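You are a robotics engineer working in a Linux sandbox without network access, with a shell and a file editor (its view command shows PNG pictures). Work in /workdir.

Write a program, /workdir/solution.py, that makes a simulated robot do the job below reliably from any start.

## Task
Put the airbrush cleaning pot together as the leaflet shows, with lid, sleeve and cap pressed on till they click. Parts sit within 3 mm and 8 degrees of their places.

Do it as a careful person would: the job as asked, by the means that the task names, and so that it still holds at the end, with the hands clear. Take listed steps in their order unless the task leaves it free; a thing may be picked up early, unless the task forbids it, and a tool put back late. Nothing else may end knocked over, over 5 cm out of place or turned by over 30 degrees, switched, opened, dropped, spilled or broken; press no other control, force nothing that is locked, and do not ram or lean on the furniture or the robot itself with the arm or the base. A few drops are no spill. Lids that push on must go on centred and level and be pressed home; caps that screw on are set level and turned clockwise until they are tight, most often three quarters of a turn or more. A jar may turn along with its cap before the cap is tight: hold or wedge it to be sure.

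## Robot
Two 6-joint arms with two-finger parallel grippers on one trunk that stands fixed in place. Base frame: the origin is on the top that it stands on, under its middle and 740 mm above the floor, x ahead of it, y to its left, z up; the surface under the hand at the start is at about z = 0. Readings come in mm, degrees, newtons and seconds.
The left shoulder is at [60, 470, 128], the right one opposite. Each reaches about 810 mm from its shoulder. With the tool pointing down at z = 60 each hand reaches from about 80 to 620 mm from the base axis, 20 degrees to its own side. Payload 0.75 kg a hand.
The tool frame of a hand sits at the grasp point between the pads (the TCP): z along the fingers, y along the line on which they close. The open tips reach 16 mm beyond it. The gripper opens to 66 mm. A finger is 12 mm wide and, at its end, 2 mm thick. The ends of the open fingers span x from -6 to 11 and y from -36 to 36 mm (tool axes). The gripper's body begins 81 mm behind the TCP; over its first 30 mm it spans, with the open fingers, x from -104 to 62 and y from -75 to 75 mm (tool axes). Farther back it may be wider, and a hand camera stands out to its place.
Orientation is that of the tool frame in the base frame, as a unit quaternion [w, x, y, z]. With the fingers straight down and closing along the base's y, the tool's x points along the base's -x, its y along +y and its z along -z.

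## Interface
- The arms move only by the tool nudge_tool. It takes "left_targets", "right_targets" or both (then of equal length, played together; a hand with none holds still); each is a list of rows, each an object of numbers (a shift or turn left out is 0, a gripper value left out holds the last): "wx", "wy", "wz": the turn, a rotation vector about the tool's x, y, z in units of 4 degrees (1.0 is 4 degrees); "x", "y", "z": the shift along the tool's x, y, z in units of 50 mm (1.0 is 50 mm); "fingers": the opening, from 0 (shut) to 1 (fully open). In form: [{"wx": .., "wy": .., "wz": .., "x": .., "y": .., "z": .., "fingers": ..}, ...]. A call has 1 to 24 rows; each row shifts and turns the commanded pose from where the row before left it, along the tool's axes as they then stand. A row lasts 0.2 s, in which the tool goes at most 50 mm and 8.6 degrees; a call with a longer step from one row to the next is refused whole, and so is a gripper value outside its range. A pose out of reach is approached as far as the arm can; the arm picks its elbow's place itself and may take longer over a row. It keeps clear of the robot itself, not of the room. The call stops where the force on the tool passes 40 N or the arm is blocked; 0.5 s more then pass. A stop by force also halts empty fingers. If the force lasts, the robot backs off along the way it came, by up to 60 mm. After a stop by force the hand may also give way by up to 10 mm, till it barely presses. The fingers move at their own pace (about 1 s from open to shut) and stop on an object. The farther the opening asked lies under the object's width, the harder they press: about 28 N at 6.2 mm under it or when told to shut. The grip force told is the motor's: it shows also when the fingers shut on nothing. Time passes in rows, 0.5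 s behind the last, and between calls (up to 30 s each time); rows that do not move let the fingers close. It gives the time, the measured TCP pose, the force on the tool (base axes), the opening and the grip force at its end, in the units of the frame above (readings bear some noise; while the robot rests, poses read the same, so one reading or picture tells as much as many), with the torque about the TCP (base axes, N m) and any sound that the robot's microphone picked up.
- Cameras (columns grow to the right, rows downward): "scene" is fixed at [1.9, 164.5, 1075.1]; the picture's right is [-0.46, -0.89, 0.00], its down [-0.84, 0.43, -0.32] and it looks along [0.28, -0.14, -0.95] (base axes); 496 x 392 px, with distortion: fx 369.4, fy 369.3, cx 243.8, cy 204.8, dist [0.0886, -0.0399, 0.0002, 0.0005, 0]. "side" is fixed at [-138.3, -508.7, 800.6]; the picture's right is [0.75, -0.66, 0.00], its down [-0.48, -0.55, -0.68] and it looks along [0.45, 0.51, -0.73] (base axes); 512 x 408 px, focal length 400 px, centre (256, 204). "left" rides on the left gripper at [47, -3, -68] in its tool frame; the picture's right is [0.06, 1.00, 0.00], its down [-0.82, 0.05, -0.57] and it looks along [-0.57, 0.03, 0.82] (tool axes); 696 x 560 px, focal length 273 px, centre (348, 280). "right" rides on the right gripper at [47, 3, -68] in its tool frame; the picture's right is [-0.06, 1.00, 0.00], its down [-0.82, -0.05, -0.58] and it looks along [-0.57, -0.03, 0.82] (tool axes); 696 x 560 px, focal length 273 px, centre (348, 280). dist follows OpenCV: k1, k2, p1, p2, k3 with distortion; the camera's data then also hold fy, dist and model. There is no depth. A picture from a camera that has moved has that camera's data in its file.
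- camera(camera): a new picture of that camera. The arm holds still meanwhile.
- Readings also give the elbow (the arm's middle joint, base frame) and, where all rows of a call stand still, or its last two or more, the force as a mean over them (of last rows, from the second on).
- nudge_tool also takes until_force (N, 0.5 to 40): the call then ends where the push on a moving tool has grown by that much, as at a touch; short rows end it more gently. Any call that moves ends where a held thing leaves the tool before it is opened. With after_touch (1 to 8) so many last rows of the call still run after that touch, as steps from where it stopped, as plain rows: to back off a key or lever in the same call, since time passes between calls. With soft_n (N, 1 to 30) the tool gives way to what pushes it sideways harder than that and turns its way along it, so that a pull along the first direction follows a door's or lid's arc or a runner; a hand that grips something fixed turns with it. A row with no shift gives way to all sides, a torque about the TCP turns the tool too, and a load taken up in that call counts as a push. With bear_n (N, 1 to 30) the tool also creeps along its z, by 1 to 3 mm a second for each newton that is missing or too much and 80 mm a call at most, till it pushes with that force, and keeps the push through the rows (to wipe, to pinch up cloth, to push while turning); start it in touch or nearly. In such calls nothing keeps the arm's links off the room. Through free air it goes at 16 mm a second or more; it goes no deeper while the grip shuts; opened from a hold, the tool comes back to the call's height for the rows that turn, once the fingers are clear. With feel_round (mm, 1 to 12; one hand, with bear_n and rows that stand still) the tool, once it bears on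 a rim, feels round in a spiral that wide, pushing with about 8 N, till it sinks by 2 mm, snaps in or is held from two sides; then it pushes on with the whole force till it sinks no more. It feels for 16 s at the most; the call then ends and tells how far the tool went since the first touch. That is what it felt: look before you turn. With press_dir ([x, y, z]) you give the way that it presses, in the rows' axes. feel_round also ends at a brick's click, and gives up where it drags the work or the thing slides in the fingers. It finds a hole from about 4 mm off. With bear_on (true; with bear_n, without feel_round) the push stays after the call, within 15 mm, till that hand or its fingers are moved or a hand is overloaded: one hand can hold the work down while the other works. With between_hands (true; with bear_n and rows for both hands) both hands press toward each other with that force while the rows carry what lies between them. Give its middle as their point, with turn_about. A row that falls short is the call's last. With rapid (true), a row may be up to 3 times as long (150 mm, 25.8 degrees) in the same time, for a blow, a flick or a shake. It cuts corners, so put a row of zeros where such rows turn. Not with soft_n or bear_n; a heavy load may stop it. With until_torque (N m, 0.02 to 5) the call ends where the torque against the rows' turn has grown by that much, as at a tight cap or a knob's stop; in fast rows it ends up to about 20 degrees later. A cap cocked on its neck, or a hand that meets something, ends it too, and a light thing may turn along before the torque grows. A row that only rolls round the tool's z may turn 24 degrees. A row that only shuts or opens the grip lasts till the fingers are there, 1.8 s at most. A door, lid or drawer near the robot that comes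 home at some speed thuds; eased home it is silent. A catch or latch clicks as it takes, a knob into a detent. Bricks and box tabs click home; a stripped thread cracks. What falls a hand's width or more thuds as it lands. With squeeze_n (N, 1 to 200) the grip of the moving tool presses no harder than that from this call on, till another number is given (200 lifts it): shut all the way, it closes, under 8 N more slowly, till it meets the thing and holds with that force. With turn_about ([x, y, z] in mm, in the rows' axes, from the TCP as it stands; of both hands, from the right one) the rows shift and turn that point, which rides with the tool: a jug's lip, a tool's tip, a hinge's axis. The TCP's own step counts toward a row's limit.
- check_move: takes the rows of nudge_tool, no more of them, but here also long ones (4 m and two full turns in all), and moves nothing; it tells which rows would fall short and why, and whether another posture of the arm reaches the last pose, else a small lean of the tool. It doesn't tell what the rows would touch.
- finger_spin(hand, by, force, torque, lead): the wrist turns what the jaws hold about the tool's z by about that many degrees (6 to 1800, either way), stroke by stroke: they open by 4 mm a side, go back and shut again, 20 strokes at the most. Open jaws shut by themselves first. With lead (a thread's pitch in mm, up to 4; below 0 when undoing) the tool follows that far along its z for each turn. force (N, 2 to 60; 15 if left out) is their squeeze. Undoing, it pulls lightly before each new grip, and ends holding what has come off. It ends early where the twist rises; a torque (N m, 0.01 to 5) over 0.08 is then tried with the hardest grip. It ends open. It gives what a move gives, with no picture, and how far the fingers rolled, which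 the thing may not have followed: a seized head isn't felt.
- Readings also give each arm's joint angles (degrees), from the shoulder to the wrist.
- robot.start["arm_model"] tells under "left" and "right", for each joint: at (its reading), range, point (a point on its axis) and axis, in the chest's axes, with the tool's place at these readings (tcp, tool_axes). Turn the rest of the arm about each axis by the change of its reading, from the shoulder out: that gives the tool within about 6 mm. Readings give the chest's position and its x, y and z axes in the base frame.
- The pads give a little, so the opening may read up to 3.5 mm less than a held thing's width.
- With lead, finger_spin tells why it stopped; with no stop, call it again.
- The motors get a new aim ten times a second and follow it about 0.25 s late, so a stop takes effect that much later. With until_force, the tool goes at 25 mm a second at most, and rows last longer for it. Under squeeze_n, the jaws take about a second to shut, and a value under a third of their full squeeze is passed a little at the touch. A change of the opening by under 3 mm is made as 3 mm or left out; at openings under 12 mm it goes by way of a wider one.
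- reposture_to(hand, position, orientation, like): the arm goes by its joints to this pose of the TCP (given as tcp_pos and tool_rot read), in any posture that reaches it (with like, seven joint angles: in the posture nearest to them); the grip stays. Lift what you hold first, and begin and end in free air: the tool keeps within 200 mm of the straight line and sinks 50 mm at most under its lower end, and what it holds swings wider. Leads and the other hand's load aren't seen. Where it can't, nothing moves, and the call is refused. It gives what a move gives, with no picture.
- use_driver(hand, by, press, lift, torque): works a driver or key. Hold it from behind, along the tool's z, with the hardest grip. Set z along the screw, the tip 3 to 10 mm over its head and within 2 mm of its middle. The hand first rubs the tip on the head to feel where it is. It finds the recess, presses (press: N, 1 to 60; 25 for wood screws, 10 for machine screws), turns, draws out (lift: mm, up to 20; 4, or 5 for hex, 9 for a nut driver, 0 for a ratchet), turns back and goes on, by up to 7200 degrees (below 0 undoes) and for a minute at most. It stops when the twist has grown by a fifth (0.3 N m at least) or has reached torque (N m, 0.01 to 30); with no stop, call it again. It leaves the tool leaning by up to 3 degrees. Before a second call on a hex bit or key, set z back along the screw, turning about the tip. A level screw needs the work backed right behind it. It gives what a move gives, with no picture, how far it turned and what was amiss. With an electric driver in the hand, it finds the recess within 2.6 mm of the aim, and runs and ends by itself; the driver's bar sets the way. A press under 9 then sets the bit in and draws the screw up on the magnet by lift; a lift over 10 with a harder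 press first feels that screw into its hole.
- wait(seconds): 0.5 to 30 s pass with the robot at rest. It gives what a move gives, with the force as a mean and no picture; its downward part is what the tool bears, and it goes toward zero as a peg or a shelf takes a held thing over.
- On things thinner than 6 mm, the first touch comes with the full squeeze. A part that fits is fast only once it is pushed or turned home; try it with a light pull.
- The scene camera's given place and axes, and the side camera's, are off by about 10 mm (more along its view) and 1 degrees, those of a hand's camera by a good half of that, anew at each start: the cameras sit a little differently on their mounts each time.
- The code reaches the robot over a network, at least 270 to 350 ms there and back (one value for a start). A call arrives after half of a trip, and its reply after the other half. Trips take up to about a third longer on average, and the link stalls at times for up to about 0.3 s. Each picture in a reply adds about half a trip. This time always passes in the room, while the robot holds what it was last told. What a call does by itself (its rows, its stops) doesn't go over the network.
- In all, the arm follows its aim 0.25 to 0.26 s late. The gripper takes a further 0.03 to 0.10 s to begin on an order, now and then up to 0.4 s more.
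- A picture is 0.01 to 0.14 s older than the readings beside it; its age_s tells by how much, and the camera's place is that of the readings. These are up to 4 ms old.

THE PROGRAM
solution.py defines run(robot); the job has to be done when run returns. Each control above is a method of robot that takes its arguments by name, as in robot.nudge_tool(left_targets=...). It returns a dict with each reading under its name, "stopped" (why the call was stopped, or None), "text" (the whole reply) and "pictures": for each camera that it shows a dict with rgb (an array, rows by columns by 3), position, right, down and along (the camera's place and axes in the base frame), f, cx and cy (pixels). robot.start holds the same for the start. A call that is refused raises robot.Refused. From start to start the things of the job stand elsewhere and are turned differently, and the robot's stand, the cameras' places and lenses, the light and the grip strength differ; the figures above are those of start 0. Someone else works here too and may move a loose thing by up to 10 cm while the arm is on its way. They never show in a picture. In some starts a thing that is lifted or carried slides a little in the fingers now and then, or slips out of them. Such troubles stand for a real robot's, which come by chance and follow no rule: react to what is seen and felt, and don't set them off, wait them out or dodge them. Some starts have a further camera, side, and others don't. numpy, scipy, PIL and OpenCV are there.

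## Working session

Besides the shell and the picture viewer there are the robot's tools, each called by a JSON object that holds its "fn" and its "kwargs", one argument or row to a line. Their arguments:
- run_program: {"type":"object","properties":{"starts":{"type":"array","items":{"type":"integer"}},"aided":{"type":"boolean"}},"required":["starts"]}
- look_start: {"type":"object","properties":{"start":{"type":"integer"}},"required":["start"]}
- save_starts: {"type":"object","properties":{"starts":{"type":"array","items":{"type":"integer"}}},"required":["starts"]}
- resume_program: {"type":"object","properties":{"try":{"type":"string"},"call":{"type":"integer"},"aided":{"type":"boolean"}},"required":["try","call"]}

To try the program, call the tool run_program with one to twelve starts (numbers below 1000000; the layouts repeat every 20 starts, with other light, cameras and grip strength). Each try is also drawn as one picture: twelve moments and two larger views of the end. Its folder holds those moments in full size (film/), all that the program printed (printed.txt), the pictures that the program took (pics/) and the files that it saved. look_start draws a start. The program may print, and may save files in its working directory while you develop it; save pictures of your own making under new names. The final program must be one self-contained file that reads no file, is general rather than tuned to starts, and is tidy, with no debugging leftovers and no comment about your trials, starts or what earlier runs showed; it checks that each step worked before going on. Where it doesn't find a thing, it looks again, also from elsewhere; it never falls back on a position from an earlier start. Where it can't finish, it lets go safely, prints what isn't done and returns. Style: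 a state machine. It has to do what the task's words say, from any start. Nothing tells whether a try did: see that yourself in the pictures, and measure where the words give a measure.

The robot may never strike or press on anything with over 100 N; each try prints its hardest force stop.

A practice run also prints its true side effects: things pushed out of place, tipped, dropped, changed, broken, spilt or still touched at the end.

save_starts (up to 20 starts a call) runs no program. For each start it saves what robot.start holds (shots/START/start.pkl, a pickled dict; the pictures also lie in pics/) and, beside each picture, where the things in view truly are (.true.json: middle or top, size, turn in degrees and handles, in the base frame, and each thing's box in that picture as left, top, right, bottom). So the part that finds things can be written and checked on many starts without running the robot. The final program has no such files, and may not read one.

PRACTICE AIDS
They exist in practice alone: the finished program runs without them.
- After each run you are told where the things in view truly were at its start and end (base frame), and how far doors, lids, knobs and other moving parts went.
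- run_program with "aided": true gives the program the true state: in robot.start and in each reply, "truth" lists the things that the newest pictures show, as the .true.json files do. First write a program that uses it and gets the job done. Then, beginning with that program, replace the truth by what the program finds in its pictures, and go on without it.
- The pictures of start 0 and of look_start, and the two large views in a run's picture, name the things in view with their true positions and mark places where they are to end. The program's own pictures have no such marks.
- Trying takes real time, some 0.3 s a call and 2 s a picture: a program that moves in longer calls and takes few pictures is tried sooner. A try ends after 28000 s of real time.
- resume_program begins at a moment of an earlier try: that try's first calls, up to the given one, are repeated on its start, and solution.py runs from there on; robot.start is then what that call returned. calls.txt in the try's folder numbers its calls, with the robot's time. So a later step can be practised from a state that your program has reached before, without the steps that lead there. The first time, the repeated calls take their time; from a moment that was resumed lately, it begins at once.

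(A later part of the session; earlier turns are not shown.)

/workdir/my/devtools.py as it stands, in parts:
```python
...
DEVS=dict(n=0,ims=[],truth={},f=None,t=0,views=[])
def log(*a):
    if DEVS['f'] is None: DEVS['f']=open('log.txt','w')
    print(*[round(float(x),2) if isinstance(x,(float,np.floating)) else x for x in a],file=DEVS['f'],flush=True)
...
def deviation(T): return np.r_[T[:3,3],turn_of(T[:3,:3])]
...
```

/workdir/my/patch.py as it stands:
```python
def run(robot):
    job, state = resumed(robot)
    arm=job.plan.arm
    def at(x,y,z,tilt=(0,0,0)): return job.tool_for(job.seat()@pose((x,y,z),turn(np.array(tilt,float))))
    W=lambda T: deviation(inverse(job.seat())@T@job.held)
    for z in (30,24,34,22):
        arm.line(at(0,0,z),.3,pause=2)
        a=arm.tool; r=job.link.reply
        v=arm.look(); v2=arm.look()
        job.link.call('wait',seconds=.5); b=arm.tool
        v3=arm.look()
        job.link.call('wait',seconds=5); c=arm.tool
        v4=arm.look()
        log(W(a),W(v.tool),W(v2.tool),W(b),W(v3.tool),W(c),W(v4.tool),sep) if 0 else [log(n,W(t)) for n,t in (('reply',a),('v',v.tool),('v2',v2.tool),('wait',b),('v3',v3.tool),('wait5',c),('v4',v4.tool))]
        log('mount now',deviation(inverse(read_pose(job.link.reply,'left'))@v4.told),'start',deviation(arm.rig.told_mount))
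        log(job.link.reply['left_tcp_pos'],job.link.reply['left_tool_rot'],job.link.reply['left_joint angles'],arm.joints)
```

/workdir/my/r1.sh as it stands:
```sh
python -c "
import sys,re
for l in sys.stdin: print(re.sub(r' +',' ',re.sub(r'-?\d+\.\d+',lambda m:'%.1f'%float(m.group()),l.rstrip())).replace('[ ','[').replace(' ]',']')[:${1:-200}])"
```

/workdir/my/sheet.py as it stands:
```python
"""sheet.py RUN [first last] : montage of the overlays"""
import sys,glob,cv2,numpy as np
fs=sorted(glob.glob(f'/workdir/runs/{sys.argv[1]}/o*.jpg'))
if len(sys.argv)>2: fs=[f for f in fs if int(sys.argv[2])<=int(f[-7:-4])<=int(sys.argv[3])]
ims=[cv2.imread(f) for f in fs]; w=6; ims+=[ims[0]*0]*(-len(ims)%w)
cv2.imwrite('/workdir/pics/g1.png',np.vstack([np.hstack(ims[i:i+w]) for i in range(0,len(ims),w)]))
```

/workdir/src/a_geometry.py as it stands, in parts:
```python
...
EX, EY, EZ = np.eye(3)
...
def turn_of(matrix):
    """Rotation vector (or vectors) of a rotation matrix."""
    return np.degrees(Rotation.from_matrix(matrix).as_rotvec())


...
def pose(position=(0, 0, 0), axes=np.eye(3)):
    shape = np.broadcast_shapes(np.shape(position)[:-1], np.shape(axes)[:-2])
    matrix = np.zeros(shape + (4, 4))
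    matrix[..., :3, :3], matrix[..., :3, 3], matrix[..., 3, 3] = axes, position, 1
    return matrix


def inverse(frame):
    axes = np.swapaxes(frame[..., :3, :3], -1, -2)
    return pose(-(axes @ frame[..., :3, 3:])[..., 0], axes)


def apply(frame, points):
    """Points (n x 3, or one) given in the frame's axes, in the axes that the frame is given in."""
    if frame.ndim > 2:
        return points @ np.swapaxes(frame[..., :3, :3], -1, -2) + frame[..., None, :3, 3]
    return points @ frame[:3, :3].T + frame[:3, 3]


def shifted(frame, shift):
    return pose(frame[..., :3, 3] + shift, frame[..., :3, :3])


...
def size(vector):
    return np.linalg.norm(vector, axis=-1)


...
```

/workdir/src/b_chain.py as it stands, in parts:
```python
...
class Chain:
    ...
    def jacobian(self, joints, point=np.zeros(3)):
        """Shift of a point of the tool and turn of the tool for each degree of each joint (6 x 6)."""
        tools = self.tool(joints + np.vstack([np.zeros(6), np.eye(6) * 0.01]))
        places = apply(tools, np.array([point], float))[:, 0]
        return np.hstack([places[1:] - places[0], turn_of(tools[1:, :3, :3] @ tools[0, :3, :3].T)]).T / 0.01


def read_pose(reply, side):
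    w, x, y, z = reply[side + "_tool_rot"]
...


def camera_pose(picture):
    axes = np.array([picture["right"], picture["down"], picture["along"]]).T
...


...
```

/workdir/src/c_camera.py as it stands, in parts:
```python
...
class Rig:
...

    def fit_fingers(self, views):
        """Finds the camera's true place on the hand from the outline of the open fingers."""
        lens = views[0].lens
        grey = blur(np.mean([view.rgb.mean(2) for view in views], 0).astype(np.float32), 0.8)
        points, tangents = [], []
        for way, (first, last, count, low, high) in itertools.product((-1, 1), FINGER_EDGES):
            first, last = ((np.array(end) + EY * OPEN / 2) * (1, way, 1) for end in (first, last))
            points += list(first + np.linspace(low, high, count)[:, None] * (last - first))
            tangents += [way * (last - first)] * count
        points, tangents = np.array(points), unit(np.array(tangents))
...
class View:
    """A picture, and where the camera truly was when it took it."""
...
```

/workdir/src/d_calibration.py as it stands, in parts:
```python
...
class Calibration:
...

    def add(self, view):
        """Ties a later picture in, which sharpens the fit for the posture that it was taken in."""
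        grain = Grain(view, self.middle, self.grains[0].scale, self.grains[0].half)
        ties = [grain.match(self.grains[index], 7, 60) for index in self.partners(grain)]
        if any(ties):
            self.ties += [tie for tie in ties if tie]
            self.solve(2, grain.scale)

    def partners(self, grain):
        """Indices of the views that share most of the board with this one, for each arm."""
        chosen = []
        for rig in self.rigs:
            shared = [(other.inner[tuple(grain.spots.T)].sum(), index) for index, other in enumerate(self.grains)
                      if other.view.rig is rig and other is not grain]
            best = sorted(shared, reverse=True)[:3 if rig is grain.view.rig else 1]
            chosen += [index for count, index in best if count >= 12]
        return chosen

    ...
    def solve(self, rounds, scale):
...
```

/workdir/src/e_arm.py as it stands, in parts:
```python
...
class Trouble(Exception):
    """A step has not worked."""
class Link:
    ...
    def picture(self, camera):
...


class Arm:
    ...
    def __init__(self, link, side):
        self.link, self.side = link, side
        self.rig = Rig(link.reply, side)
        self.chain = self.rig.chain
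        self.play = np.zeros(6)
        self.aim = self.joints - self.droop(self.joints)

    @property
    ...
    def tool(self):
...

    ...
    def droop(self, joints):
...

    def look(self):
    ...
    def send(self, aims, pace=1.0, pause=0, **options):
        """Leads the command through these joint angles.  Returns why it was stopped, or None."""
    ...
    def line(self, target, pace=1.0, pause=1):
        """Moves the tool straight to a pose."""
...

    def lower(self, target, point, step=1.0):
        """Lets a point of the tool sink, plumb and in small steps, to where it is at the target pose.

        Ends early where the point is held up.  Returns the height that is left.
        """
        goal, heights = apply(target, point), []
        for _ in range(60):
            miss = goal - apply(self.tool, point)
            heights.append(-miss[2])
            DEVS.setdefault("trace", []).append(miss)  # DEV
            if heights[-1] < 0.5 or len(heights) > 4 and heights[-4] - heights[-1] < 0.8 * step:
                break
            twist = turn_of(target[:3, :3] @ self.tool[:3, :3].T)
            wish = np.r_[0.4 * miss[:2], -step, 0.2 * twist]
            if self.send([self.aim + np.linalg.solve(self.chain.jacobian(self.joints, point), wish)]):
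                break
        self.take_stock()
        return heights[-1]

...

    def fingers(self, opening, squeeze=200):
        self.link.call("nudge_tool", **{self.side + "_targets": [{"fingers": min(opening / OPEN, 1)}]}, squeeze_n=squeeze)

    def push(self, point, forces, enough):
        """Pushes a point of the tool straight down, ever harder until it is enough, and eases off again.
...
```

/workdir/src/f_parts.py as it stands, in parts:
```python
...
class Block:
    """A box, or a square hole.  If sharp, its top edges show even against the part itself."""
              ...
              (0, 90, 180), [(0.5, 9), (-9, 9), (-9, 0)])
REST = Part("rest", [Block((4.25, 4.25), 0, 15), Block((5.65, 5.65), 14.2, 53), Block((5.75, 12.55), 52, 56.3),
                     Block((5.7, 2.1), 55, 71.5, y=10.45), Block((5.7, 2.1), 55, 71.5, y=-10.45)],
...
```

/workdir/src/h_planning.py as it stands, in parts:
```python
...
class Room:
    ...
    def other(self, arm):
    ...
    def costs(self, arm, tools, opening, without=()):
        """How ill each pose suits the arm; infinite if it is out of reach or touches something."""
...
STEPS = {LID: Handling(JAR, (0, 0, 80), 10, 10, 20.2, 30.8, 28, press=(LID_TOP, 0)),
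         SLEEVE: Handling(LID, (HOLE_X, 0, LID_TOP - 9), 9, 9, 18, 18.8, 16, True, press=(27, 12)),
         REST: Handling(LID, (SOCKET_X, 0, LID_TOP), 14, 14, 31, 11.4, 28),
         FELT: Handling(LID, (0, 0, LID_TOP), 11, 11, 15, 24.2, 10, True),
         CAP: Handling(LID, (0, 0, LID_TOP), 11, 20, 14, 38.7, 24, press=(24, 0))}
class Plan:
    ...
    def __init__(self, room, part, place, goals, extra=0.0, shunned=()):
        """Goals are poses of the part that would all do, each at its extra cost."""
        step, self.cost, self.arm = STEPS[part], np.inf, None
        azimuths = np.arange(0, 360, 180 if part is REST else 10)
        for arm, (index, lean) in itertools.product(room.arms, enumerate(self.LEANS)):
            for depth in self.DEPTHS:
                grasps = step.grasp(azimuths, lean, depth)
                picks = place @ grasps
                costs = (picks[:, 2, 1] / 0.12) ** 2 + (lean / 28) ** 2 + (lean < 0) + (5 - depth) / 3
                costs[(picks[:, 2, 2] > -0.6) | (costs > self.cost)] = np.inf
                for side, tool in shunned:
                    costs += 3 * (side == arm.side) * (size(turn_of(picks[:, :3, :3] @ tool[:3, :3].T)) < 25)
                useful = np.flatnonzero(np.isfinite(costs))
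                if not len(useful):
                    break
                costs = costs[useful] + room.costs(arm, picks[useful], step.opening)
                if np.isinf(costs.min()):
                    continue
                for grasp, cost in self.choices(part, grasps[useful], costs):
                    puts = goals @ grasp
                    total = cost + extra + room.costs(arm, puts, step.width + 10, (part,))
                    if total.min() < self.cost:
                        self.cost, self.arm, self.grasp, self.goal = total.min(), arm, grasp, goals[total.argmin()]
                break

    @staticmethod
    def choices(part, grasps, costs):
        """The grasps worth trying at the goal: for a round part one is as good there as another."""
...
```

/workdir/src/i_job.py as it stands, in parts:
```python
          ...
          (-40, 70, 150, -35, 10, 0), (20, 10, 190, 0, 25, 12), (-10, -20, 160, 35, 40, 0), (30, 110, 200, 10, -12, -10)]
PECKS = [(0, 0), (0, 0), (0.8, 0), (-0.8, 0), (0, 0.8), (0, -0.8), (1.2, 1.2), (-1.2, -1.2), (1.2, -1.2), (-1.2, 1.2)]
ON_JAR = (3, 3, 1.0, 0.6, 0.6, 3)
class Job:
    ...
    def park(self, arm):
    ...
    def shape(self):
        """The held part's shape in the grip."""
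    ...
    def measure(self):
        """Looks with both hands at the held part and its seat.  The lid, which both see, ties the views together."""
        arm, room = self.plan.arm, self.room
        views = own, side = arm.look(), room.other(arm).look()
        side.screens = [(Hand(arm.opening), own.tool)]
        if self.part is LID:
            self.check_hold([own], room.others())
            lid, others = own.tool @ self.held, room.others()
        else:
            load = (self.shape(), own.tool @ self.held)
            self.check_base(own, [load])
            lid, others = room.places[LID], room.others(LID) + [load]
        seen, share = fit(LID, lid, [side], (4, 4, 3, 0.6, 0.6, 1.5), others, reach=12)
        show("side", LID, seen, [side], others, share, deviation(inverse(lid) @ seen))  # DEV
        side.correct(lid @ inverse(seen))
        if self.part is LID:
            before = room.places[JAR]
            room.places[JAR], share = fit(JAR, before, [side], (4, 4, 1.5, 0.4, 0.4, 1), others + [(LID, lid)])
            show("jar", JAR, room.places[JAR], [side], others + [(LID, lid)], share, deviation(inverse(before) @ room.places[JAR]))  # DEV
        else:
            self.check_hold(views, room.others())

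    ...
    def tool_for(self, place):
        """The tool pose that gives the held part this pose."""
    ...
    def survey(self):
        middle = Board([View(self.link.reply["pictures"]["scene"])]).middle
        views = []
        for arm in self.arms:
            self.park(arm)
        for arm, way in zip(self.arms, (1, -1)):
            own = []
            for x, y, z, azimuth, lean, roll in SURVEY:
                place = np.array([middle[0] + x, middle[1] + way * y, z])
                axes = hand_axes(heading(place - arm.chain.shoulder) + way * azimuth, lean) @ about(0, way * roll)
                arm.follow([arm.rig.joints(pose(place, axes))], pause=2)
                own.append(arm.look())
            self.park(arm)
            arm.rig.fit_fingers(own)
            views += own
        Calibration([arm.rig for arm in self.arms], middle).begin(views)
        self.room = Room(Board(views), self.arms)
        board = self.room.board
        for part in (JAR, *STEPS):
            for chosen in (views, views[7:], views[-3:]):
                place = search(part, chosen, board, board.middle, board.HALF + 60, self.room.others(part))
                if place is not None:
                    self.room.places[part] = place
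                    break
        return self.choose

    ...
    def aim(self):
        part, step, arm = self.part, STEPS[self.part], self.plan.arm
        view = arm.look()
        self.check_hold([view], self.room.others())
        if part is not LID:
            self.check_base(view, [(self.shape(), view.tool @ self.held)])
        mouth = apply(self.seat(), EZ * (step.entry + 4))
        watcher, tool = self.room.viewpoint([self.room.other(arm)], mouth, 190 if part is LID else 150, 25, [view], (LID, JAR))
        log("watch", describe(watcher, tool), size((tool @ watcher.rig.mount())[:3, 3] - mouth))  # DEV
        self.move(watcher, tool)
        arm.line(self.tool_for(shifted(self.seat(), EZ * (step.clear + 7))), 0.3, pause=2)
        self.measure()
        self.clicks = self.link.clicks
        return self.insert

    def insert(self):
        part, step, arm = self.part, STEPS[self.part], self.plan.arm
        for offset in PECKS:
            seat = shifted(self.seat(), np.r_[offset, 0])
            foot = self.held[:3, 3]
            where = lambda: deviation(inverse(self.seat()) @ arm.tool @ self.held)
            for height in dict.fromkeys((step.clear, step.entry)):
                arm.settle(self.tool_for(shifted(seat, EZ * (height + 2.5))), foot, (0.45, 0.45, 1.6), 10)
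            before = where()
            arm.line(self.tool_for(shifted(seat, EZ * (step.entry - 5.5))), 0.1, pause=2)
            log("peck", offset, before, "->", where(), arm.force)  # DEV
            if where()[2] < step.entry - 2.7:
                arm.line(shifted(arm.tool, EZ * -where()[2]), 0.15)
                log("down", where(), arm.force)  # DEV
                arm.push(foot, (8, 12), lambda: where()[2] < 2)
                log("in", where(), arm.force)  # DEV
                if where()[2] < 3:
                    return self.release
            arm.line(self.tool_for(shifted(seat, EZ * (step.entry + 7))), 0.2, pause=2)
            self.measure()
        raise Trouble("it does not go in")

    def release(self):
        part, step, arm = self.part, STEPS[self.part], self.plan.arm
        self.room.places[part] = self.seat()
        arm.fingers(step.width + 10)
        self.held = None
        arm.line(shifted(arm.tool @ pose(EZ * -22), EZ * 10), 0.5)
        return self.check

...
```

```bash
cd /workdir
python -c "
import cv2,numpy as np
a=[cv2.imread(f'start0/pics/000_{n}.png') for n in ('scene','side')]
print([x.shape for x in a])
a=[cv2.resize(x,None,fx=2,fy=2,interpolation=cv2.INTER_CUBIC) for x in a]
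h=max(x.shape[0] for x in a)
cv2.imwrite('pics/g1.png',np.hstack([np.pad(x,((0,h-x.shape[0]),(0,0),(0,0))) for x in a]))"; ls start0/pics; cat start0/pics/000_scene.json | head -40
```

```text
[(392, 496, 3), (408, 512, 3)]
000_left.json
000_left.png
000_right.json
000_right.png
000_scene.json
000_scene.png
000_side.json
000_side.png
{"position": [1.9, 164.5, 1075.1], "right": [-0.456, -0.89, 0.0], "down": [-0.8445, 0.4327, -0.3155], "along": [0.2808, -0.1439, -0.9489], "f": 369.4, "cx": 243.8, "cy": 204.8, "fy": 369.3, "dist": [0.0886, -0.0399, 0.0002, 0.0005, 0], "model": "radial", "age_s": 0.085}
```

View /workdir/pics/g1.png

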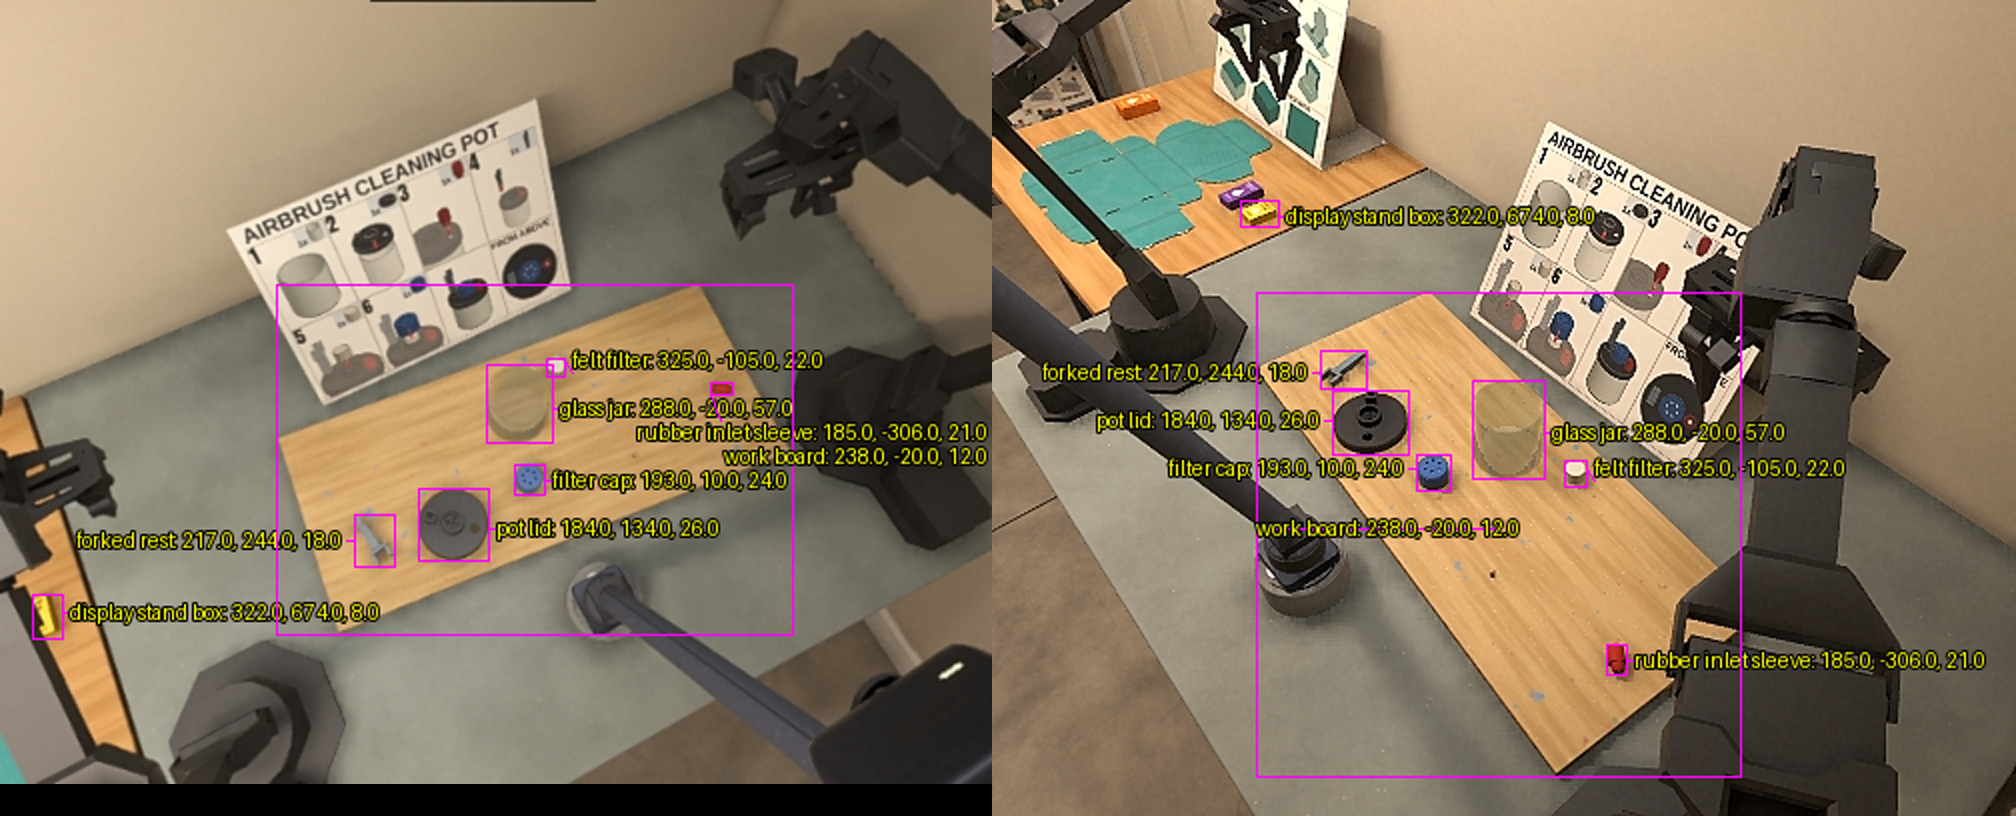

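```bash
cd /workdir; rm my/patch.py; python - <<'E'
import re
def sub(f,a,b,n=1):
    s=open(f).read(); assert a in s,(f,a); open(f,'w').write(s.replace(a,b,n))
sub('src/c_camera.py','''    def fit_fingers(self, views):
''','''    def fit_readings(self, readings, pictures):
        """Finds where the pictures' data put the camera on the hand; a single reading is too noisy for that."""
        mounts = inverse(np.array(readings)) @ np.array([camera_pose(picture) for picture in pictures])
        self.told_mount = pose(mounts[:, :3, 3].mean(0), Rotation.from_matrix(mounts[:, :3, :3]).mean().as_matrix())

    def fit_fingers(self, views):
''')
s=open('src/d_calibration.py').read()
a=s.index('    def add(self, view):'); b=s.index('    def partners(')
open('src/d_calibration.py','w').write(s[:a]+s[b:])
s=open('src/e_arm.py').read()
a=s.index('    def lower(self'); b=s.index('    def fingers(')
s=s[:a]+'''    def lower(self, target, point, rim):
        """Lets a point of the tool sink, plumb and in small steps, to where it is at the target pose.

        It waits above the height of a rim until it is well centred, and ends early where it is held up.
        Returns the height that is left.
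        """
        goal, lag = apply(target, point), 0.0
        miss = goal - apply(self.tool, point)
        for _ in range(70):
            height = -miss[2]
            DEVS.setdefault("trace", []).append(miss)  # DEV
            if height < 0.3 or lag > 4:
                break
            step = 0.1 if rim + 0.8 < height < rim + 3 and size(miss[:2]) > 0.4 else 1.0
            twist = turn_of(target[:3, :3] @ self.tool[:3, :3].T)
            wish = np.r_[0.4 * miss[:2], -step, 0.2 * twist]
            self.send([self.aim + np.linalg.solve(self.chain.jacobian(self.joints, point), wish)])
            miss = goal - apply(self.tool, point)
            lag = max(0.0, lag + step - height - miss[2]) * (height < rim + 1.5)
        self.play = self.aim + self.droop(self.joints) - self.joints
        return -miss[2]

    def relax(self):
        """Unwinds the joints, which creep on for as long as they strain against their friction."""
        self.play = np.zeros(6)
        self.send([self.joints - self.droop(self.joints)], 0.4)

'''+s[b:]
s=s.replace('''        self.play = np.zeros(6)
        self.send([self.joints - self.droop(self.joints)], 0.4)
''','@@',2).replace('@@','''        self.play = np.zeros(6)
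        self.send([self.joints - self.droop(self.joints)], 0.4)
''',1).replace('@@','        self.relax()\n')
open('src/e_arm.py','w').write(s)
sub('src/f_parts.py','Block((4.25, 4.25), 0, 15), Block((5.65, 5.65), 14.2, 53)','Block((4.35, 4.4), 0, 15), Block((5.7, 5.75), 14.2, 53)')
sub('src/i_job.py','''            own = []
''','''            readings, pictures = [], []
''')
sub('src/i_job.py','''                own.append(arm.look())
            self.park(arm)
''','''                readings.append(read_pose(self.link.reply, arm.side))
                pictures.append(self.link.picture(arm.side))
            self.park(arm)
            log("mount", deviation(arm.rig.told_mount))  # DEV
            arm.rig.fit_readings(readings, pictures)
            log("mount", deviation(arm.rig.told_mount), np.std([(inverse(r) @ camera_pose(p))[:3, 3] for r, p in zip(readings, pictures)], 0))  # DEV
            own = [View(picture, arm.rig) for picture in pictures]
''')
sub('src/i_job.py','''        views = own, side = arm.look(), room.other(arm).look()
''','''        arm.relax()
        views = own, side = arm.look(), room.other(arm).look()
        log("   view-reply", own.tool[:3, 3] - arm.tool[:3, 3])  # DEV
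''')
s=open('src/i_job.py').read()
a=s.index('    def insert(self):'); b=s.index('    def release(')
s=s[:a]+'''    def insert(self):
        part, step, arm = self.part, STEPS[self.part], self.plan.arm
        where = lambda: deviation(inverse(self.seat()) @ arm.tool @ self.held)
        for offset in PECKS:
            seat = self.seat() @ pose((*offset, 0))
            foot = self.held[:3, 3]
            arm.line(self.tool_for(shifted(seat, EZ * (step.clear + 4))), 0.2)
            DEVS["trace"] = []  # DEV
            left = arm.lower(self.tool_for(seat), foot, step.entry)
            M = -np.array(DEVS["trace"]) @ seat[:3, :3] + (*offset, 0); k = np.argmax(M[:, 2] < step.entry + 0.7)  # DEV
            log("peck", offset, len(M), *M[max(k - 1, 0):k + 2], "end", where(), arm.force)  # DEV
            if 2 < left < step.entry - 0.7:
                arm.push(foot, (8, 12), lambda: where()[2] < 2)
                log("pushed", where(), arm.force)  # DEV
            if where()[2] < 3:
                return self.release
            arm.line(shifted(arm.tool, EZ * (step.clear + 10 - where()[2])), 0.2, pause=2)
            self.measure()
        raise Trouble("it does not go in")

'''+s[b:]
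s=s.replace('''PECKS = [(0, 0), (0, 0), (0.8, 0), (-0.8, 0), (0, 0.8), (0, -0.8), (1.2, 1.2), (-1.2, -1.2), (1.2, -1.2), (-1.2, 1.2)]''','''PECKS = [(0, 0), (0, 0), (0, 0), (0.7, 0), (-0.7, 0), (0, 0.7), (0, -0.7), (0, 0)]''')
s=s.replace('step.clear + 7))), 0.3','step.clear + 10))), 0.3')
open('src/i_job.py','w').write(s)
sub('src/h_planning.py','''                if np.isinf(costs.min()):
                    continue
                for grasp, cost in self.choices(part, grasps[useful], costs):
                    puts = goals @ grasp
                    total = cost + extra + room.costs(arm, puts, step.width + 10, (part,))
                    if total.min() < self.cost:
                        self.cost, self.arm, self.grasp, self.goal = total.min(), arm, grasp, goals[total.argmin()]
                break
''','''                before = self.cost
                for grasp, cost in self.choices(part, grasps[useful], costs):
                    total = cost + extra + room.costs(arm, goals @ grasp, step.width + 10, (part,))
                    if total.min() < self.cost:
                        self.cost, self.arm, self.grasp, self.goal = total.min(), arm, grasp, goals[total.argmin()]
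                if self.cost < before:
                    break
''')
E
python my/build.py; sed -n '/def lower/,$p' src/e_arm.py | tail -32
```

```text
            step = 0.1 if rim + 0.8 < height < rim + 3 and size(miss[:2]) > 0.4 else 1.0
            twist = turn_of(target[:3, :3] @ self.tool[:3, :3].T)
            wish = np.r_[0.4 * miss[:2], -step, 0.2 * twist]
            self.send([self.aim + np.linalg.solve(self.chain.jacobian(self.joints, point), wish)])
            miss = goal - apply(self.tool, point)
            lag = max(0.0, lag + step - height - miss[2]) * (height < rim + 1.5)
        self.play = self.aim + self.droop(self.joints) - self.joints
        return -miss[2]

    def relax(self):
        """Unwinds the joints, which creep on for as long as they strain against their friction."""
        self.play = np.zeros(6)
        self.send([self.joints - self.droop(self.joints)], 0.4)

    def fingers(self, opening, squeeze=200):
        self.link.call("nudge_tool", **{self.side + "_targets": [{"fingers": min(opening / OPEN, 1)}]}, squeeze_n=squeeze)

    def push(self, point, forces, enough):
        """Pushes a point of the tool straight down, ever harder until it is enough, and eases off again.

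        Each joint is wound up by as much as it gives under its share of the force, so the hand does not slide.
        """
        joints = self.joints
        slack = joints - self.droop(joints)
        winding = -np.degrees(self.chain.jacobian(joints, point)[2]) / self.STIFFNESS
        for force in forces:
            stopped = self.send([slack + force * winding], 0.2, pause=2)
            log("     push", force, self.force, self.joints - joints, self.link.clicks)  # DEV
            if stopped or enough():
                break
        self.relax()
```

{"fn": "run_program", "kwargs": {
  "starts": [3,2],
  "aided": true
}}

```text
start 3: the program ran to its end; ended at 288 s after 145 calls; force stops 0; side effects: none; picture: runs/023_start3/film.png
truly, at the start (base frame, mm): glass jar middle [348.0, 13.0, 57.0], turned 26.0 degrees; forked rest middle [203.0, 286.0, 18.0], turned -164.0 degrees; felt filter middle [235.0, 170.0, 22.0], turned 29.0 degrees; pot lid middle [208.0, 78.0, 26.0], turned 76.0 degrees; rubber inlet sleeve middle [220.0, -265.0, 21.0], turned -89.0 degrees; filter cap middle [325.0, -162.0, 24.0], turned -45.0 degrees; cleaning pot leaflet middle [528.0, -12.0, 133.0], turned -90.0 degrees; work board middle [255.0, 27.0, 12.0], turned -88.0 degrees
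truly, at the end (base frame, mm): glass jar middle [351.0, 12.0, 57.0], turned 24.0 degrees; forked rest middle [203.0, 286.0, 18.0], turned -164.0 degrees; felt filter middle [235.0, 170.0, 22.0], turned 29.0 degrees; pot lid middle [351.0, 12.0, 106.0], turned -92.0 degrees; rubber inlet sleeve middle [350.0, -19.0, 112.0], turned 177.0 degrees; filter cap middle [325.0, -162.0, 24.0], turned -45.0 degrees; work board middle [255.0, 27.0, 12.0], turned -88.0 degrees; cleaning pot leaflet middle [528.0, -12.0, 133.0], turned -90.0 degrees

start 2: the program ran to its end; ended at 290 s after 171 calls; force stops 0; side effects: none; picture: runs/023_start2/film.png
truly, at the start (base frame, mm): glass jar middle [334.0, 11.0, 57.0], turned -103.0 degrees; forked rest middle [207.0, 259.0, 18.0], turned -165.0 degrees; felt filter middle [348.0, -105.0, 22.0], turned -105.0 degrees; pot lid middle [210.0, 160.0, 26.0], turned -79.0 degrees; rubber inlet sleeve middle [170.0, -99.0, 21.0], turned -180.0 degrees; filter cap middle [307.0, 110.0, 24.0], turned 36.0 degrees; work board middle [254.0, -2.0, 12.0], turned -90.0 degrees; cleaning pot leaflet middle [521.0, 3.0, 133.0], turned -92.0 degrees
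truly, at the end (base frame, mm): glass jar middle [333.0, 14.0, 57.0], turned -102.0 degrees; forked rest middle [207.0, 259.0, 18.0], turned -165.0 degrees; felt filter middle [348.0, -105.0, 22.0], turned -105.0 degrees; pot lid middle [333.0, 14.0, 106.0], turned -91.0 degrees; rubber inlet sleeve middle [333.0, -18.0, 112.0], turned -176.0 degrees; filter cap middle [307.0, 110.0, 24.0], turned 36.0 degrees; work board middle [254.0, -2.0, 12.0], turned -90.0 degrees; cleaning pot leaflet middle [521.0, 3.0, 133.0], turned -92.0 degrees
```

```bash
cd /workdir; cat > my/lg.sh <<'E'
cat /workdir/runs/$1/log.txt | sed 's/np.float64//g' | sh /workdir/my/r1.sh ${2:-170} 2>/dev/null
E
sh my/lg.sh 023_start3 | tail -n +8; sh my/lg.sh 023_start2 | tail -32
```

```text
jar [250.9 -301.9 12.] [228.1 -304.0 12.0] 0 1 0.1 0.2
jar [455.9 153.2 0.] [473.7 135.7 0.1] 0 1 0.3 0.3
lid [210.9 78.2 12.] [204.6 78.5 11.8] 76 1 0.9 0.6
lid [210.9 78.2 12.] [204.6 78.5 11.8] 76 1 0.9 0.6
lid [210.9 78.2 12.] [204.5 78.5 11.8] -106 1 0.7 0.6
sleeve [213.4 -266.9 12.] [229.6 -264.0 21.1] -179 0 1.0 1.0
sleeve [213.4 -266.9 12.] [202.5 -269.6 21.3] 28 0 0.6 0.9
sleeve [213.4 -266.9 12.] [229.6 -264.0 21.1] -179 0 1.0 1.0
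rest [188.4 283.1 12.] [233.2 297.2 17.7] -163 0 0.9 0.9
rest [188.4 283.1 12.] [233.2 297.2 17.7] -164 0 0.9 0.9
rest [188.4 283.1 12.] [232.2 299.7 17.7] -158 0 0.6 0.8
felt [230.9 173.2 12.] [231.0 170.3 11.8] 0 1 0.8 0.8
felt [230.9 173.2 12.] [229.1 159.8 22.8] 79 0 0.6 0.8
felt [230.9 173.2 12.] [232.9 179.4 22.8] -101 0 0.6 0.8
cap [323.4 -161.8 12.] [321.1 -161.4 11.7] 0 1 1.0 1.0
cap [323.4 -161.8 12.] [307.0 -157.7 31.1] -7 0 0.4 1.0
cap [323.4 -161.8 12.] [306.7 -160.4 31.1] 4 0 0.4 1.0
== choose None call 36 t 71.7
== approach lid call 36 t 71.7
 0 spot jar 0.9 0.4 1.8 0.6
plan lid left 3.2 lean 20 bend 80 q4 13 q5 74 q6 -131 | lean 20 bend 52 q4 -23 q5 77 q6 73 |
 1 spot lid 0.1 0.0 1.7 0.7
lid [211.5 17.6 12.] [192.9 -3.1 12.0] 76 1 1.0 0.9
lid [211.5 17.6 12.] [192.9 -3.1 12.0] 76 1 1.0 0.9
lid [211.5 17.6 12.] [192.9 -3.1 12.0] -90 1 0.6 0.8
plan lid left 3.3 lean 10 bend 63 q4 5 q5 75 q6 -118 | lean 10 bend 42 q4 -14 q5 86 q6 77 |
 2 spot lid 0.9 1.0 0.3 0.1
== pick lid call 45 t 107.8
grip [0.1 -0.1 -0.9] 30.4 25.7 [0.8 -2.2 7.2]
 3 held lid [(0.9)] [1.0 -0.9 -0.1 -0.0 -0.1 0.3] 30.4
== carry lid call 51 t 116.3
== aim lid call 54 t 132.9
 4 held lid [(0.9)] [1.1 -0.8 -0.1 0.1 -0.1 0.3] 30.4
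watch lean 40 bend 89 q4 -22 q5 45 q6 38 | 235.7
 view-reply [0.6 -1.7 0.4]
 5 held lid [(0.9)] [1.1 -0.8 -0.1 0.1 -0.1 0.4] 30.4
 6 side lid 0.9 [0.2 0.1 -0.7 -0.1 -0.0 0.0]
 7 jar jar 0.9 [1.2 1.6 1.1 0.1 0.1 -0.]
== insert lid call 60 t 141.3
peck (0, 0) 16 [-1.1 0.8 10.7] [-1.1 0.6 10.4] [0.1 -0.1 9.4] end [1.0 -0.7 0.2 -0.1 -0.0 -0.4] [7.2 -10.1 12.7]
== release lid call 76 t 159.8
== check lid call 78 t 163.0
 8 check lid 0.9 [2.0 -0.4 0.3 -0.2 0.3 0.7]
 TRUTH lid [0.0, 0.0, 50.0] y-91.0 t0; jar [349. 12. 57.]
== press lid call 84 t 183.2
press left lean 8 bend 49 q4 -10 q5 80 q6 -136 |
touch [1.6 -0.3 0.3] [5.3 -7.6 3.]
 push 12 [8.2 -13.5 13.7] [0.0 -0.1 0.2 -0.0 -0.0 0.0] 0
 push 18 [-2.6 1.8 10.6] [0.0 -0.1 0.3 -0.0 -0.1 0.0] 0
 call 100 {} None ['heard: snap']
 push 24 [6.1 -10.6 20.5] [-0.0 -0.1 0.4 0.1 -0.2 -0.] 1
pressed [1.5 0.6 0.0] [-5.1 7.6 -5.2]
== check lid call 102 t 212.5
 9 check lid 0.9 [-0.1 -0.2 -1.0 -0.1 -0.0 0.9]
 TRUTH lid [0.0, 0.0, 49.0] y-90.0 t0; jar [349. 12. 57.]
== choose lid call 105 t 219.4
== approach sleeve call 105 t 219.4
plan sleeve right 5.4 lean 42 bend140 q4 -62 q5 48 q6 -41 | lean 48 bend 90 q4 55 q5 36 q6 -78 |
 10 spot sleeve 0.9 1.0 0.2 0.1
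== pick sleeve call 110 t 234.3
grip [-0.6 -0.4 -0.1] 13.3 13.4 [-3.3 -2.8 1.7]
 11 held sleeve [(0.9)] [0.2 0.1 1.3 0.5 0.0 -0.4] 12.9
== carry sleeve call 120 t 247.5
== aim sleeve call 122 t 259.3
 12 held sleeve [(0.8), (0.8), (0.8), (0.8)] [0.3 0.1 1.1 0.3 0.6 -0.2] 12.9
 13 lid lid 1.0 [-0.2 -0.3 -0.5 0.1 0.1 0.1]
watch lean 30 bend 70 q4 -16 q5 58 q6 24 | 201.4
 view-reply [0.2 -0.5 -0.6]
 14 lid lid 0.9 [0.0 0.1 -0.0 -0. 0.1 0.1]
 15 side lid 1.0 [-0.1 -0. -0.0 -0.0 0.1 -0.1]
 16 held sleeve [(0.9)] [0.1 0.2 1.2 0.8 0.2 -0.5] 17.8
 17 held sleeve [(0.9)] [0.1 0.2 1.2 0.8 0.2 -0.5] 17.8
== insert sleeve call 128 t 267.7
peck (0, 0) 15 [0.3 0.3 9.8] [0.5 0.7 9.3] [0.2 0.8 8.4] end [1.1 -1.6 1.7 -0.2 -0.5 -0.2] [2.9 0.5 9.]
== release sleeve call 143 t 285.3
== check sleeve call 145 t 288.2
TROUBLE no arm can press on the sleeve
== recover sleeve call 145 t 288.2
touch [-1.3 -2.3 0.5] [-2. 1.1 4.1]
 push 12 [8.4 -14.6 14.7] [-0.1 -0.1 0.2 0.2 0.0 -0.0] 0
 push 18 [0.3 -3.1 15.3] [-0.1 -0.3 0.6 0.1 -0.2 0.0] 0
 call 115 {} None ['heard: snap']
 push 24 [5.6 -9.7 23.] [-0.1 -0.4 0.7 0.3 -0.3 -0.1] 1
pressed [-3.6 1.5 -0.1] [-1.8 3.6 -2.1]
== check lid call 117 t 207.5
 8 check lid 0.9 [-0.4 -0.3 -1.1 0.0 -0.1 -0.4]
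 TRUTH lid [0.0, 0.0, 49.0] y-92.0 t0; jar [332. 13. 57.]
== choose lid call 120 t 211.6
== approach sleeve call 120 t 211.6
plan sleeve right 5.2 lean 42 bend 57 q4 -9 q5 108 q6 -11 | lean 48 bend 92 q4 56 q5 35 q6 -80 |
 9 spot sleeve 1.0 1.0 0.4 0.0
== pick sleeve call 124 t 223.3
grip [-0.3 0.4 0.8] 13.6 13.9 [2.4 12.2 0.2]
 10 held sleeve [(0.9)] [-0.1 -0.1 1.1 -0.3 0.1 0.2] 13.0
== carry sleeve call 137 t 239.4
== aim sleeve call 139 t 249.8
 11 held sleeve [(0.9)] [-0.4 0.1 1.2 0.2 1.1 -0.2] 13.0
 12 lid lid 1.0 [-0.2 -0.2 0.4 0.1 -0.0 0.1]
watch lean 30 bend 68 q4 -25 q5 66 q6 50 | 195.8
 view-reply [-0.1 -0.4 0.1]
 13 lid lid 0.9 [0.1 0.1 -0.2 0.0 0.1 0.1]
 14 side lid 0.9 [0.3 0.5 -0.2 -0.0 0.0 -0.1]
 15 held sleeve [(0.9)] [-0.3 0.0 1.2 0.3 0.5 -0.3] 17.8
 16 held sleeve [(0.9)] [-0.3 0.0 1.2 0.3 0.5 -0.3] 17.8
== insert sleeve call 145 t 258.1
peck (0, 0) 24 [-0.4 -0.4 9.8] [-0.6 -0.4 9.2] [-0.7 -0.4 8.9] end [1.4 -1.9 1.0 -0.2 -0.3 -0.5] [4.9 5.1 7.1]
== release sleeve call 169 t 285.7
== check sleeve call 171 t 289.5
TROUBLE no arm can press on the sleeve
== recover sleeve call 171 t 289.5
```

```bash
cd /workdir; sed -n '118,130p' runs/023_start3/calls.txt | cut -c1-260; sed -n '1,3p' runs/023_start3/calls.txt | cut -c1-260; ls runs/023_start3 | tr '\n' ' ' | cut -c1-900; python my/sheet.py 023_start3 6 17
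```

```text
118 245.5 s nudge_tool
119 247.5 s nudge_tool
120 247.8 s camera
121 253.7 s nudge_tool
122 259.3 s nudge_tool
123 259.7 s camera
124 264.2 s nudge_tool
125 266.6 s nudge_tool
126 267.7 s nudge_tool
127 268.0 s camera
128 268.6 s camera
129 270.6 s nudge_tool
130 271.6 s nudge_tool
1 1.2 s nudge_tool
2 4.4 s nudge_tool
3 5.7 s nudge_tool
calls.txt film film.png k0.pkl k102.pkl k105.pkl k110.pkl k120.pkl k122.pkl k128.pkl k143.pkl k145.pkl k36.pkl k45.pkl k51.pkl k54.pkl k60.pkl k76.pkl k78.pkl k84.pkl log.txt o000.jpg o001.jpg o002.jpg o003.jpg o004.jpg o005.jpg o006.jpg o007.jpg o008.jpg o009.jpg o010.jpg o011.jpg o012.jpg o013.jpg o014.jpg o015.jpg o016.jpg o017.jpg pics printed.txt solution.py v000.pkl v001.pkl v002.pkl v003.pkl v004.pkl v005.pkl v006.pkl v007.pkl v008.pkl v009.pkl v010.pkl v011.pkl v012.pkl v013.pkl v014.pkl v015.pkl v016.pkl v017.pkl 
```

View /workdir/pics/g1.png

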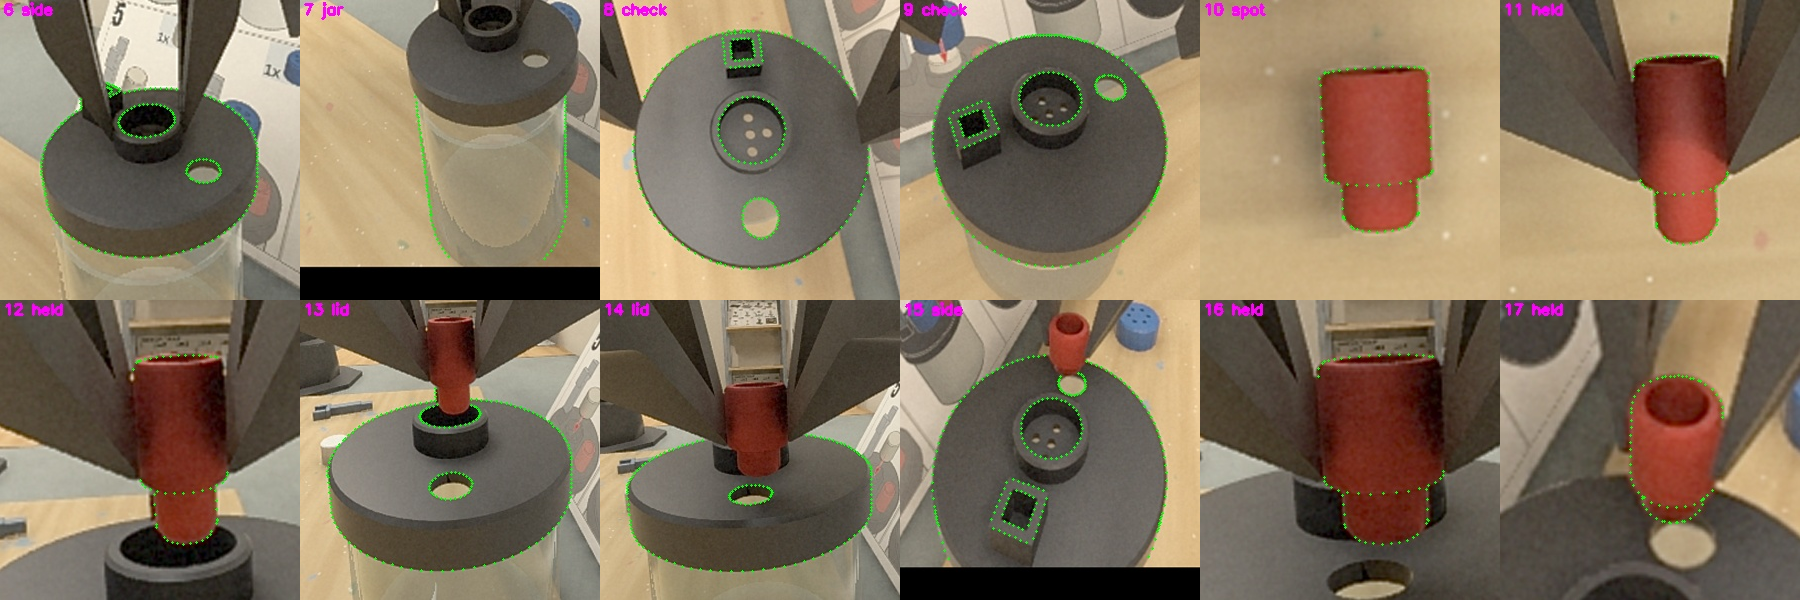

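```bash
cd /workdir; python - <<'E'
import json,glob
for s in range(20):
    T={}
    for f in glob.glob(f'shots/{s}/pics/*.true.json'):
        for t in json.load(open(f))['things']: T[t['name']]=t
    print(s,' | '.join(f"{n.split()[-1]} {int(T[n]['centre'][0])},{int(T[n]['centre'][1])},{int(T[n]['centre'][2])} y{int(T[n]['yaw'])} t{T[n]['tilt']}" if n in T else '-' for n in ('glass jar','pot lid','rubber inlet sleeve','forked rest','felt filter','filter cap','work board')),[n for n in T if n not in ('glass jar','pot lid','rubber inlet sleeve','forked rest','felt filter','filter cap','work board','cleaning pot leaflet')])
E
```

```text
0 jar 288,-20,57 y87 t0 | lid 184,134,26 y-130 t0 | sleeve 185,-306,21 y143 t90 | rest 217,244,18 y-170 t90 | filter 325,-105,22 y-39 t0 | cap 193,10,24 y47 t0 | board 238,-20,12 y-95 t0 ['display stand box']
1 jar 296,39,57 y96 t0 | lid 330,167,26 y-90 t0 | sleeve 284,-222,21 y-74 t90 | rest 314,278,18 y-163 t90 | filter 295,-64,22 y-163 t0 | cap 426,76,24 y-41 t0 | board 361,18,12 y-90 t0 []
2 jar 334,11,57 y-103 t0 | lid 210,160,26 y-79 t0 | sleeve 170,-99,21 y-180 t90 | rest 207,259,18 y-165 t90 | filter 348,-105,22 y-105 t0 | cap 307,110,24 y36 t0 | board 254,-2,12 y-90 t0 []
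3 jar 348,13,57 y26 t0 | lid 208,78,26 y76 t0 | sleeve 220,-265,21 y-89 t90 | rest 203,286,18 y-164 t90 | filter 235,170,22 y29 t0 | cap 325,-162,24 y-45 t0 | board 255,27,12 y-88 t0 []
4 jar 250,-8,57 y-129 t0 | lid 214,155,26 y15 t0 | sleeve 175,-136,21 y155 t90 | rest 200,289,18 y-164 t90 | filter 303,-166,22 y126 t0 | cap 348,-108,24 y179 t0 | board 251,29,12 y-89 t0 []
5 jar 356,-186,57 y126 t0 | lid 189,107,26 y-86 t0 | sleeve 183,-142,26 y-90 t0 | rest 208,249,18 y-167 t90 | filter 334,-91,22 y-41 t0 | cap 320,22,24 y-59 t0 | - ['display stand box']
6 jar 298,-22,57 y-155 t0 | lid 323,140,26 y31 t0 | sleeve 286,-305,21 y-164 t90 | rest 271,270,18 y-161 t90 | filter 451,-158,22 y-161 t0 | cap 292,-146,24 y55 t0 | board 330,12,12 y-87 t0 []
7 jar 191,-48,57 y97 t0 | lid 291,184,26 y-39 t0 | sleeve 183,-206,21 y-111 t90 | rest 177,288,18 y-162 t90 | filter 344,-75,22 y126 t0 | cap 326,14,24 y18 t0 | - ['display stand box']
8 jar 326,0,57 y-137 t0 | lid 409,170,26 y-112 t0 | sleeve 305,-250,21 y21 t90 | rest 310,300,18 y-167 t90 | filter 359,-158,22 y-179 t0 | cap 305,-163,24 y-58 t0 | - ['display stand box']
9 jar 294,-72,57 y5 t0 | lid 273,142,26 y129 t0 | sleeve 327,-237,21 y-29 t90 | rest 211,247,18 y-167 t90 | filter 208,43,22 y-48 t0 | cap 198,-182,24 y40 t0 | board 251,-14,12 y-91 t0 []
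10 jar 361,-18,57 y101 t0 | lid 318,160,26 y-89 t0 | sleeve 282,-120,26 y-89 t0 | rest 302,271,18 y-164 t90 | filter 402,72,22 y-23 t0 | cap 371,-126,24 y159 t0 | board 351,11,12 y-89 t0 []
11 jar 211,4,57 y-23 t0 | lid 255,181,26 y-105 t0 | sleeve 265,-234,21 y-168 t90 | rest 220,294,18 y-164 t90 | filter 369,-68,22 y-13 t0 | cap 205,-147,24 y38 t0 | board 264,34,12 y-90 t0 []
12 jar 278,-67,57 y165 t0 | lid 288,115,26 y90 t0 | sleeve 178,125,21 y100 t90 | rest 211,256,18 y-164 t90 | filter 281,-223,22 y34 t0 | cap 369,-92,24 y-72 t0 | board 261,-4,12 y-89 t0 []
13 jar 218,-96,57 y143 t0 | lid 185,84,26 y-156 t0 | sleeve 339,-268,21 y-142 t90 | rest 205,224,18 y-163 t90 | filter 312,-185,22 y48 t0 | cap 340,-66,24 y81 t0 | - ['display stand box']
14 jar 317,-104,57 y39 t0 | lid 268,105,26 y-90 t0 | sleeve 221,-115,21 y-29 t90 | rest 253,216,18 y-165 t90 | filter 328,16,22 y32 t0 | cap 391,-218,24 y-91 t0 | board 298,-45,12 y-90 t0 []
15 jar 395,-96,57 y-102 t0 | lid 310,118,26 y77 t0 | sleeve 224,-29,21 y-69 t90 | rest 252,236,18 y-166 t90 | filter 260,-39,22 y-89 t0 | cap 312,-224,24 y164 t0 | board 298,-25,12 y-90 t0 []
16 jar 340,-9,57 y4 t0 | lid 309,171,26 y-101 t0 | sleeve 211,-261,21 y177 t90 | rest 221,280,18 y-166 t90 | filter 201,-89,22 y-142 t0 | cap 304,-184,24 y-171 t0 | - ['display stand box']
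17 jar 443,-53,57 y20 t0 | lid 351,178,26 y-26 t0 | sleeve 368,-252,21 y129 t90 | rest 292,282,18 y-166 t90 | filter 424,-164,22 y28 t0 | cap 338,-80,24 y-80 t0 | board 339,22,12 y-90 t0 []
18 jar 433,-36,57 y158 t0 | lid 356,131,26 y-16 t0 | sleeve 272,-114,26 y-93 t0 | rest 316,275,18 y-169 t90 | filter 408,-185,22 y-171 t0 | cap 322,-129,24 y78 t0 | board 348,13,12 y-93 t0 []
19 jar 335,-190,57 y130 t0 | lid 291,130,26 y41 t0 | sleeve 169,-317,21 y151 t90 | rest 199,252,18 y-166 t90 | filter 330,9,22 y152 t0 | cap 228,-25,24 y40 t0 | - ['display stand box']
```

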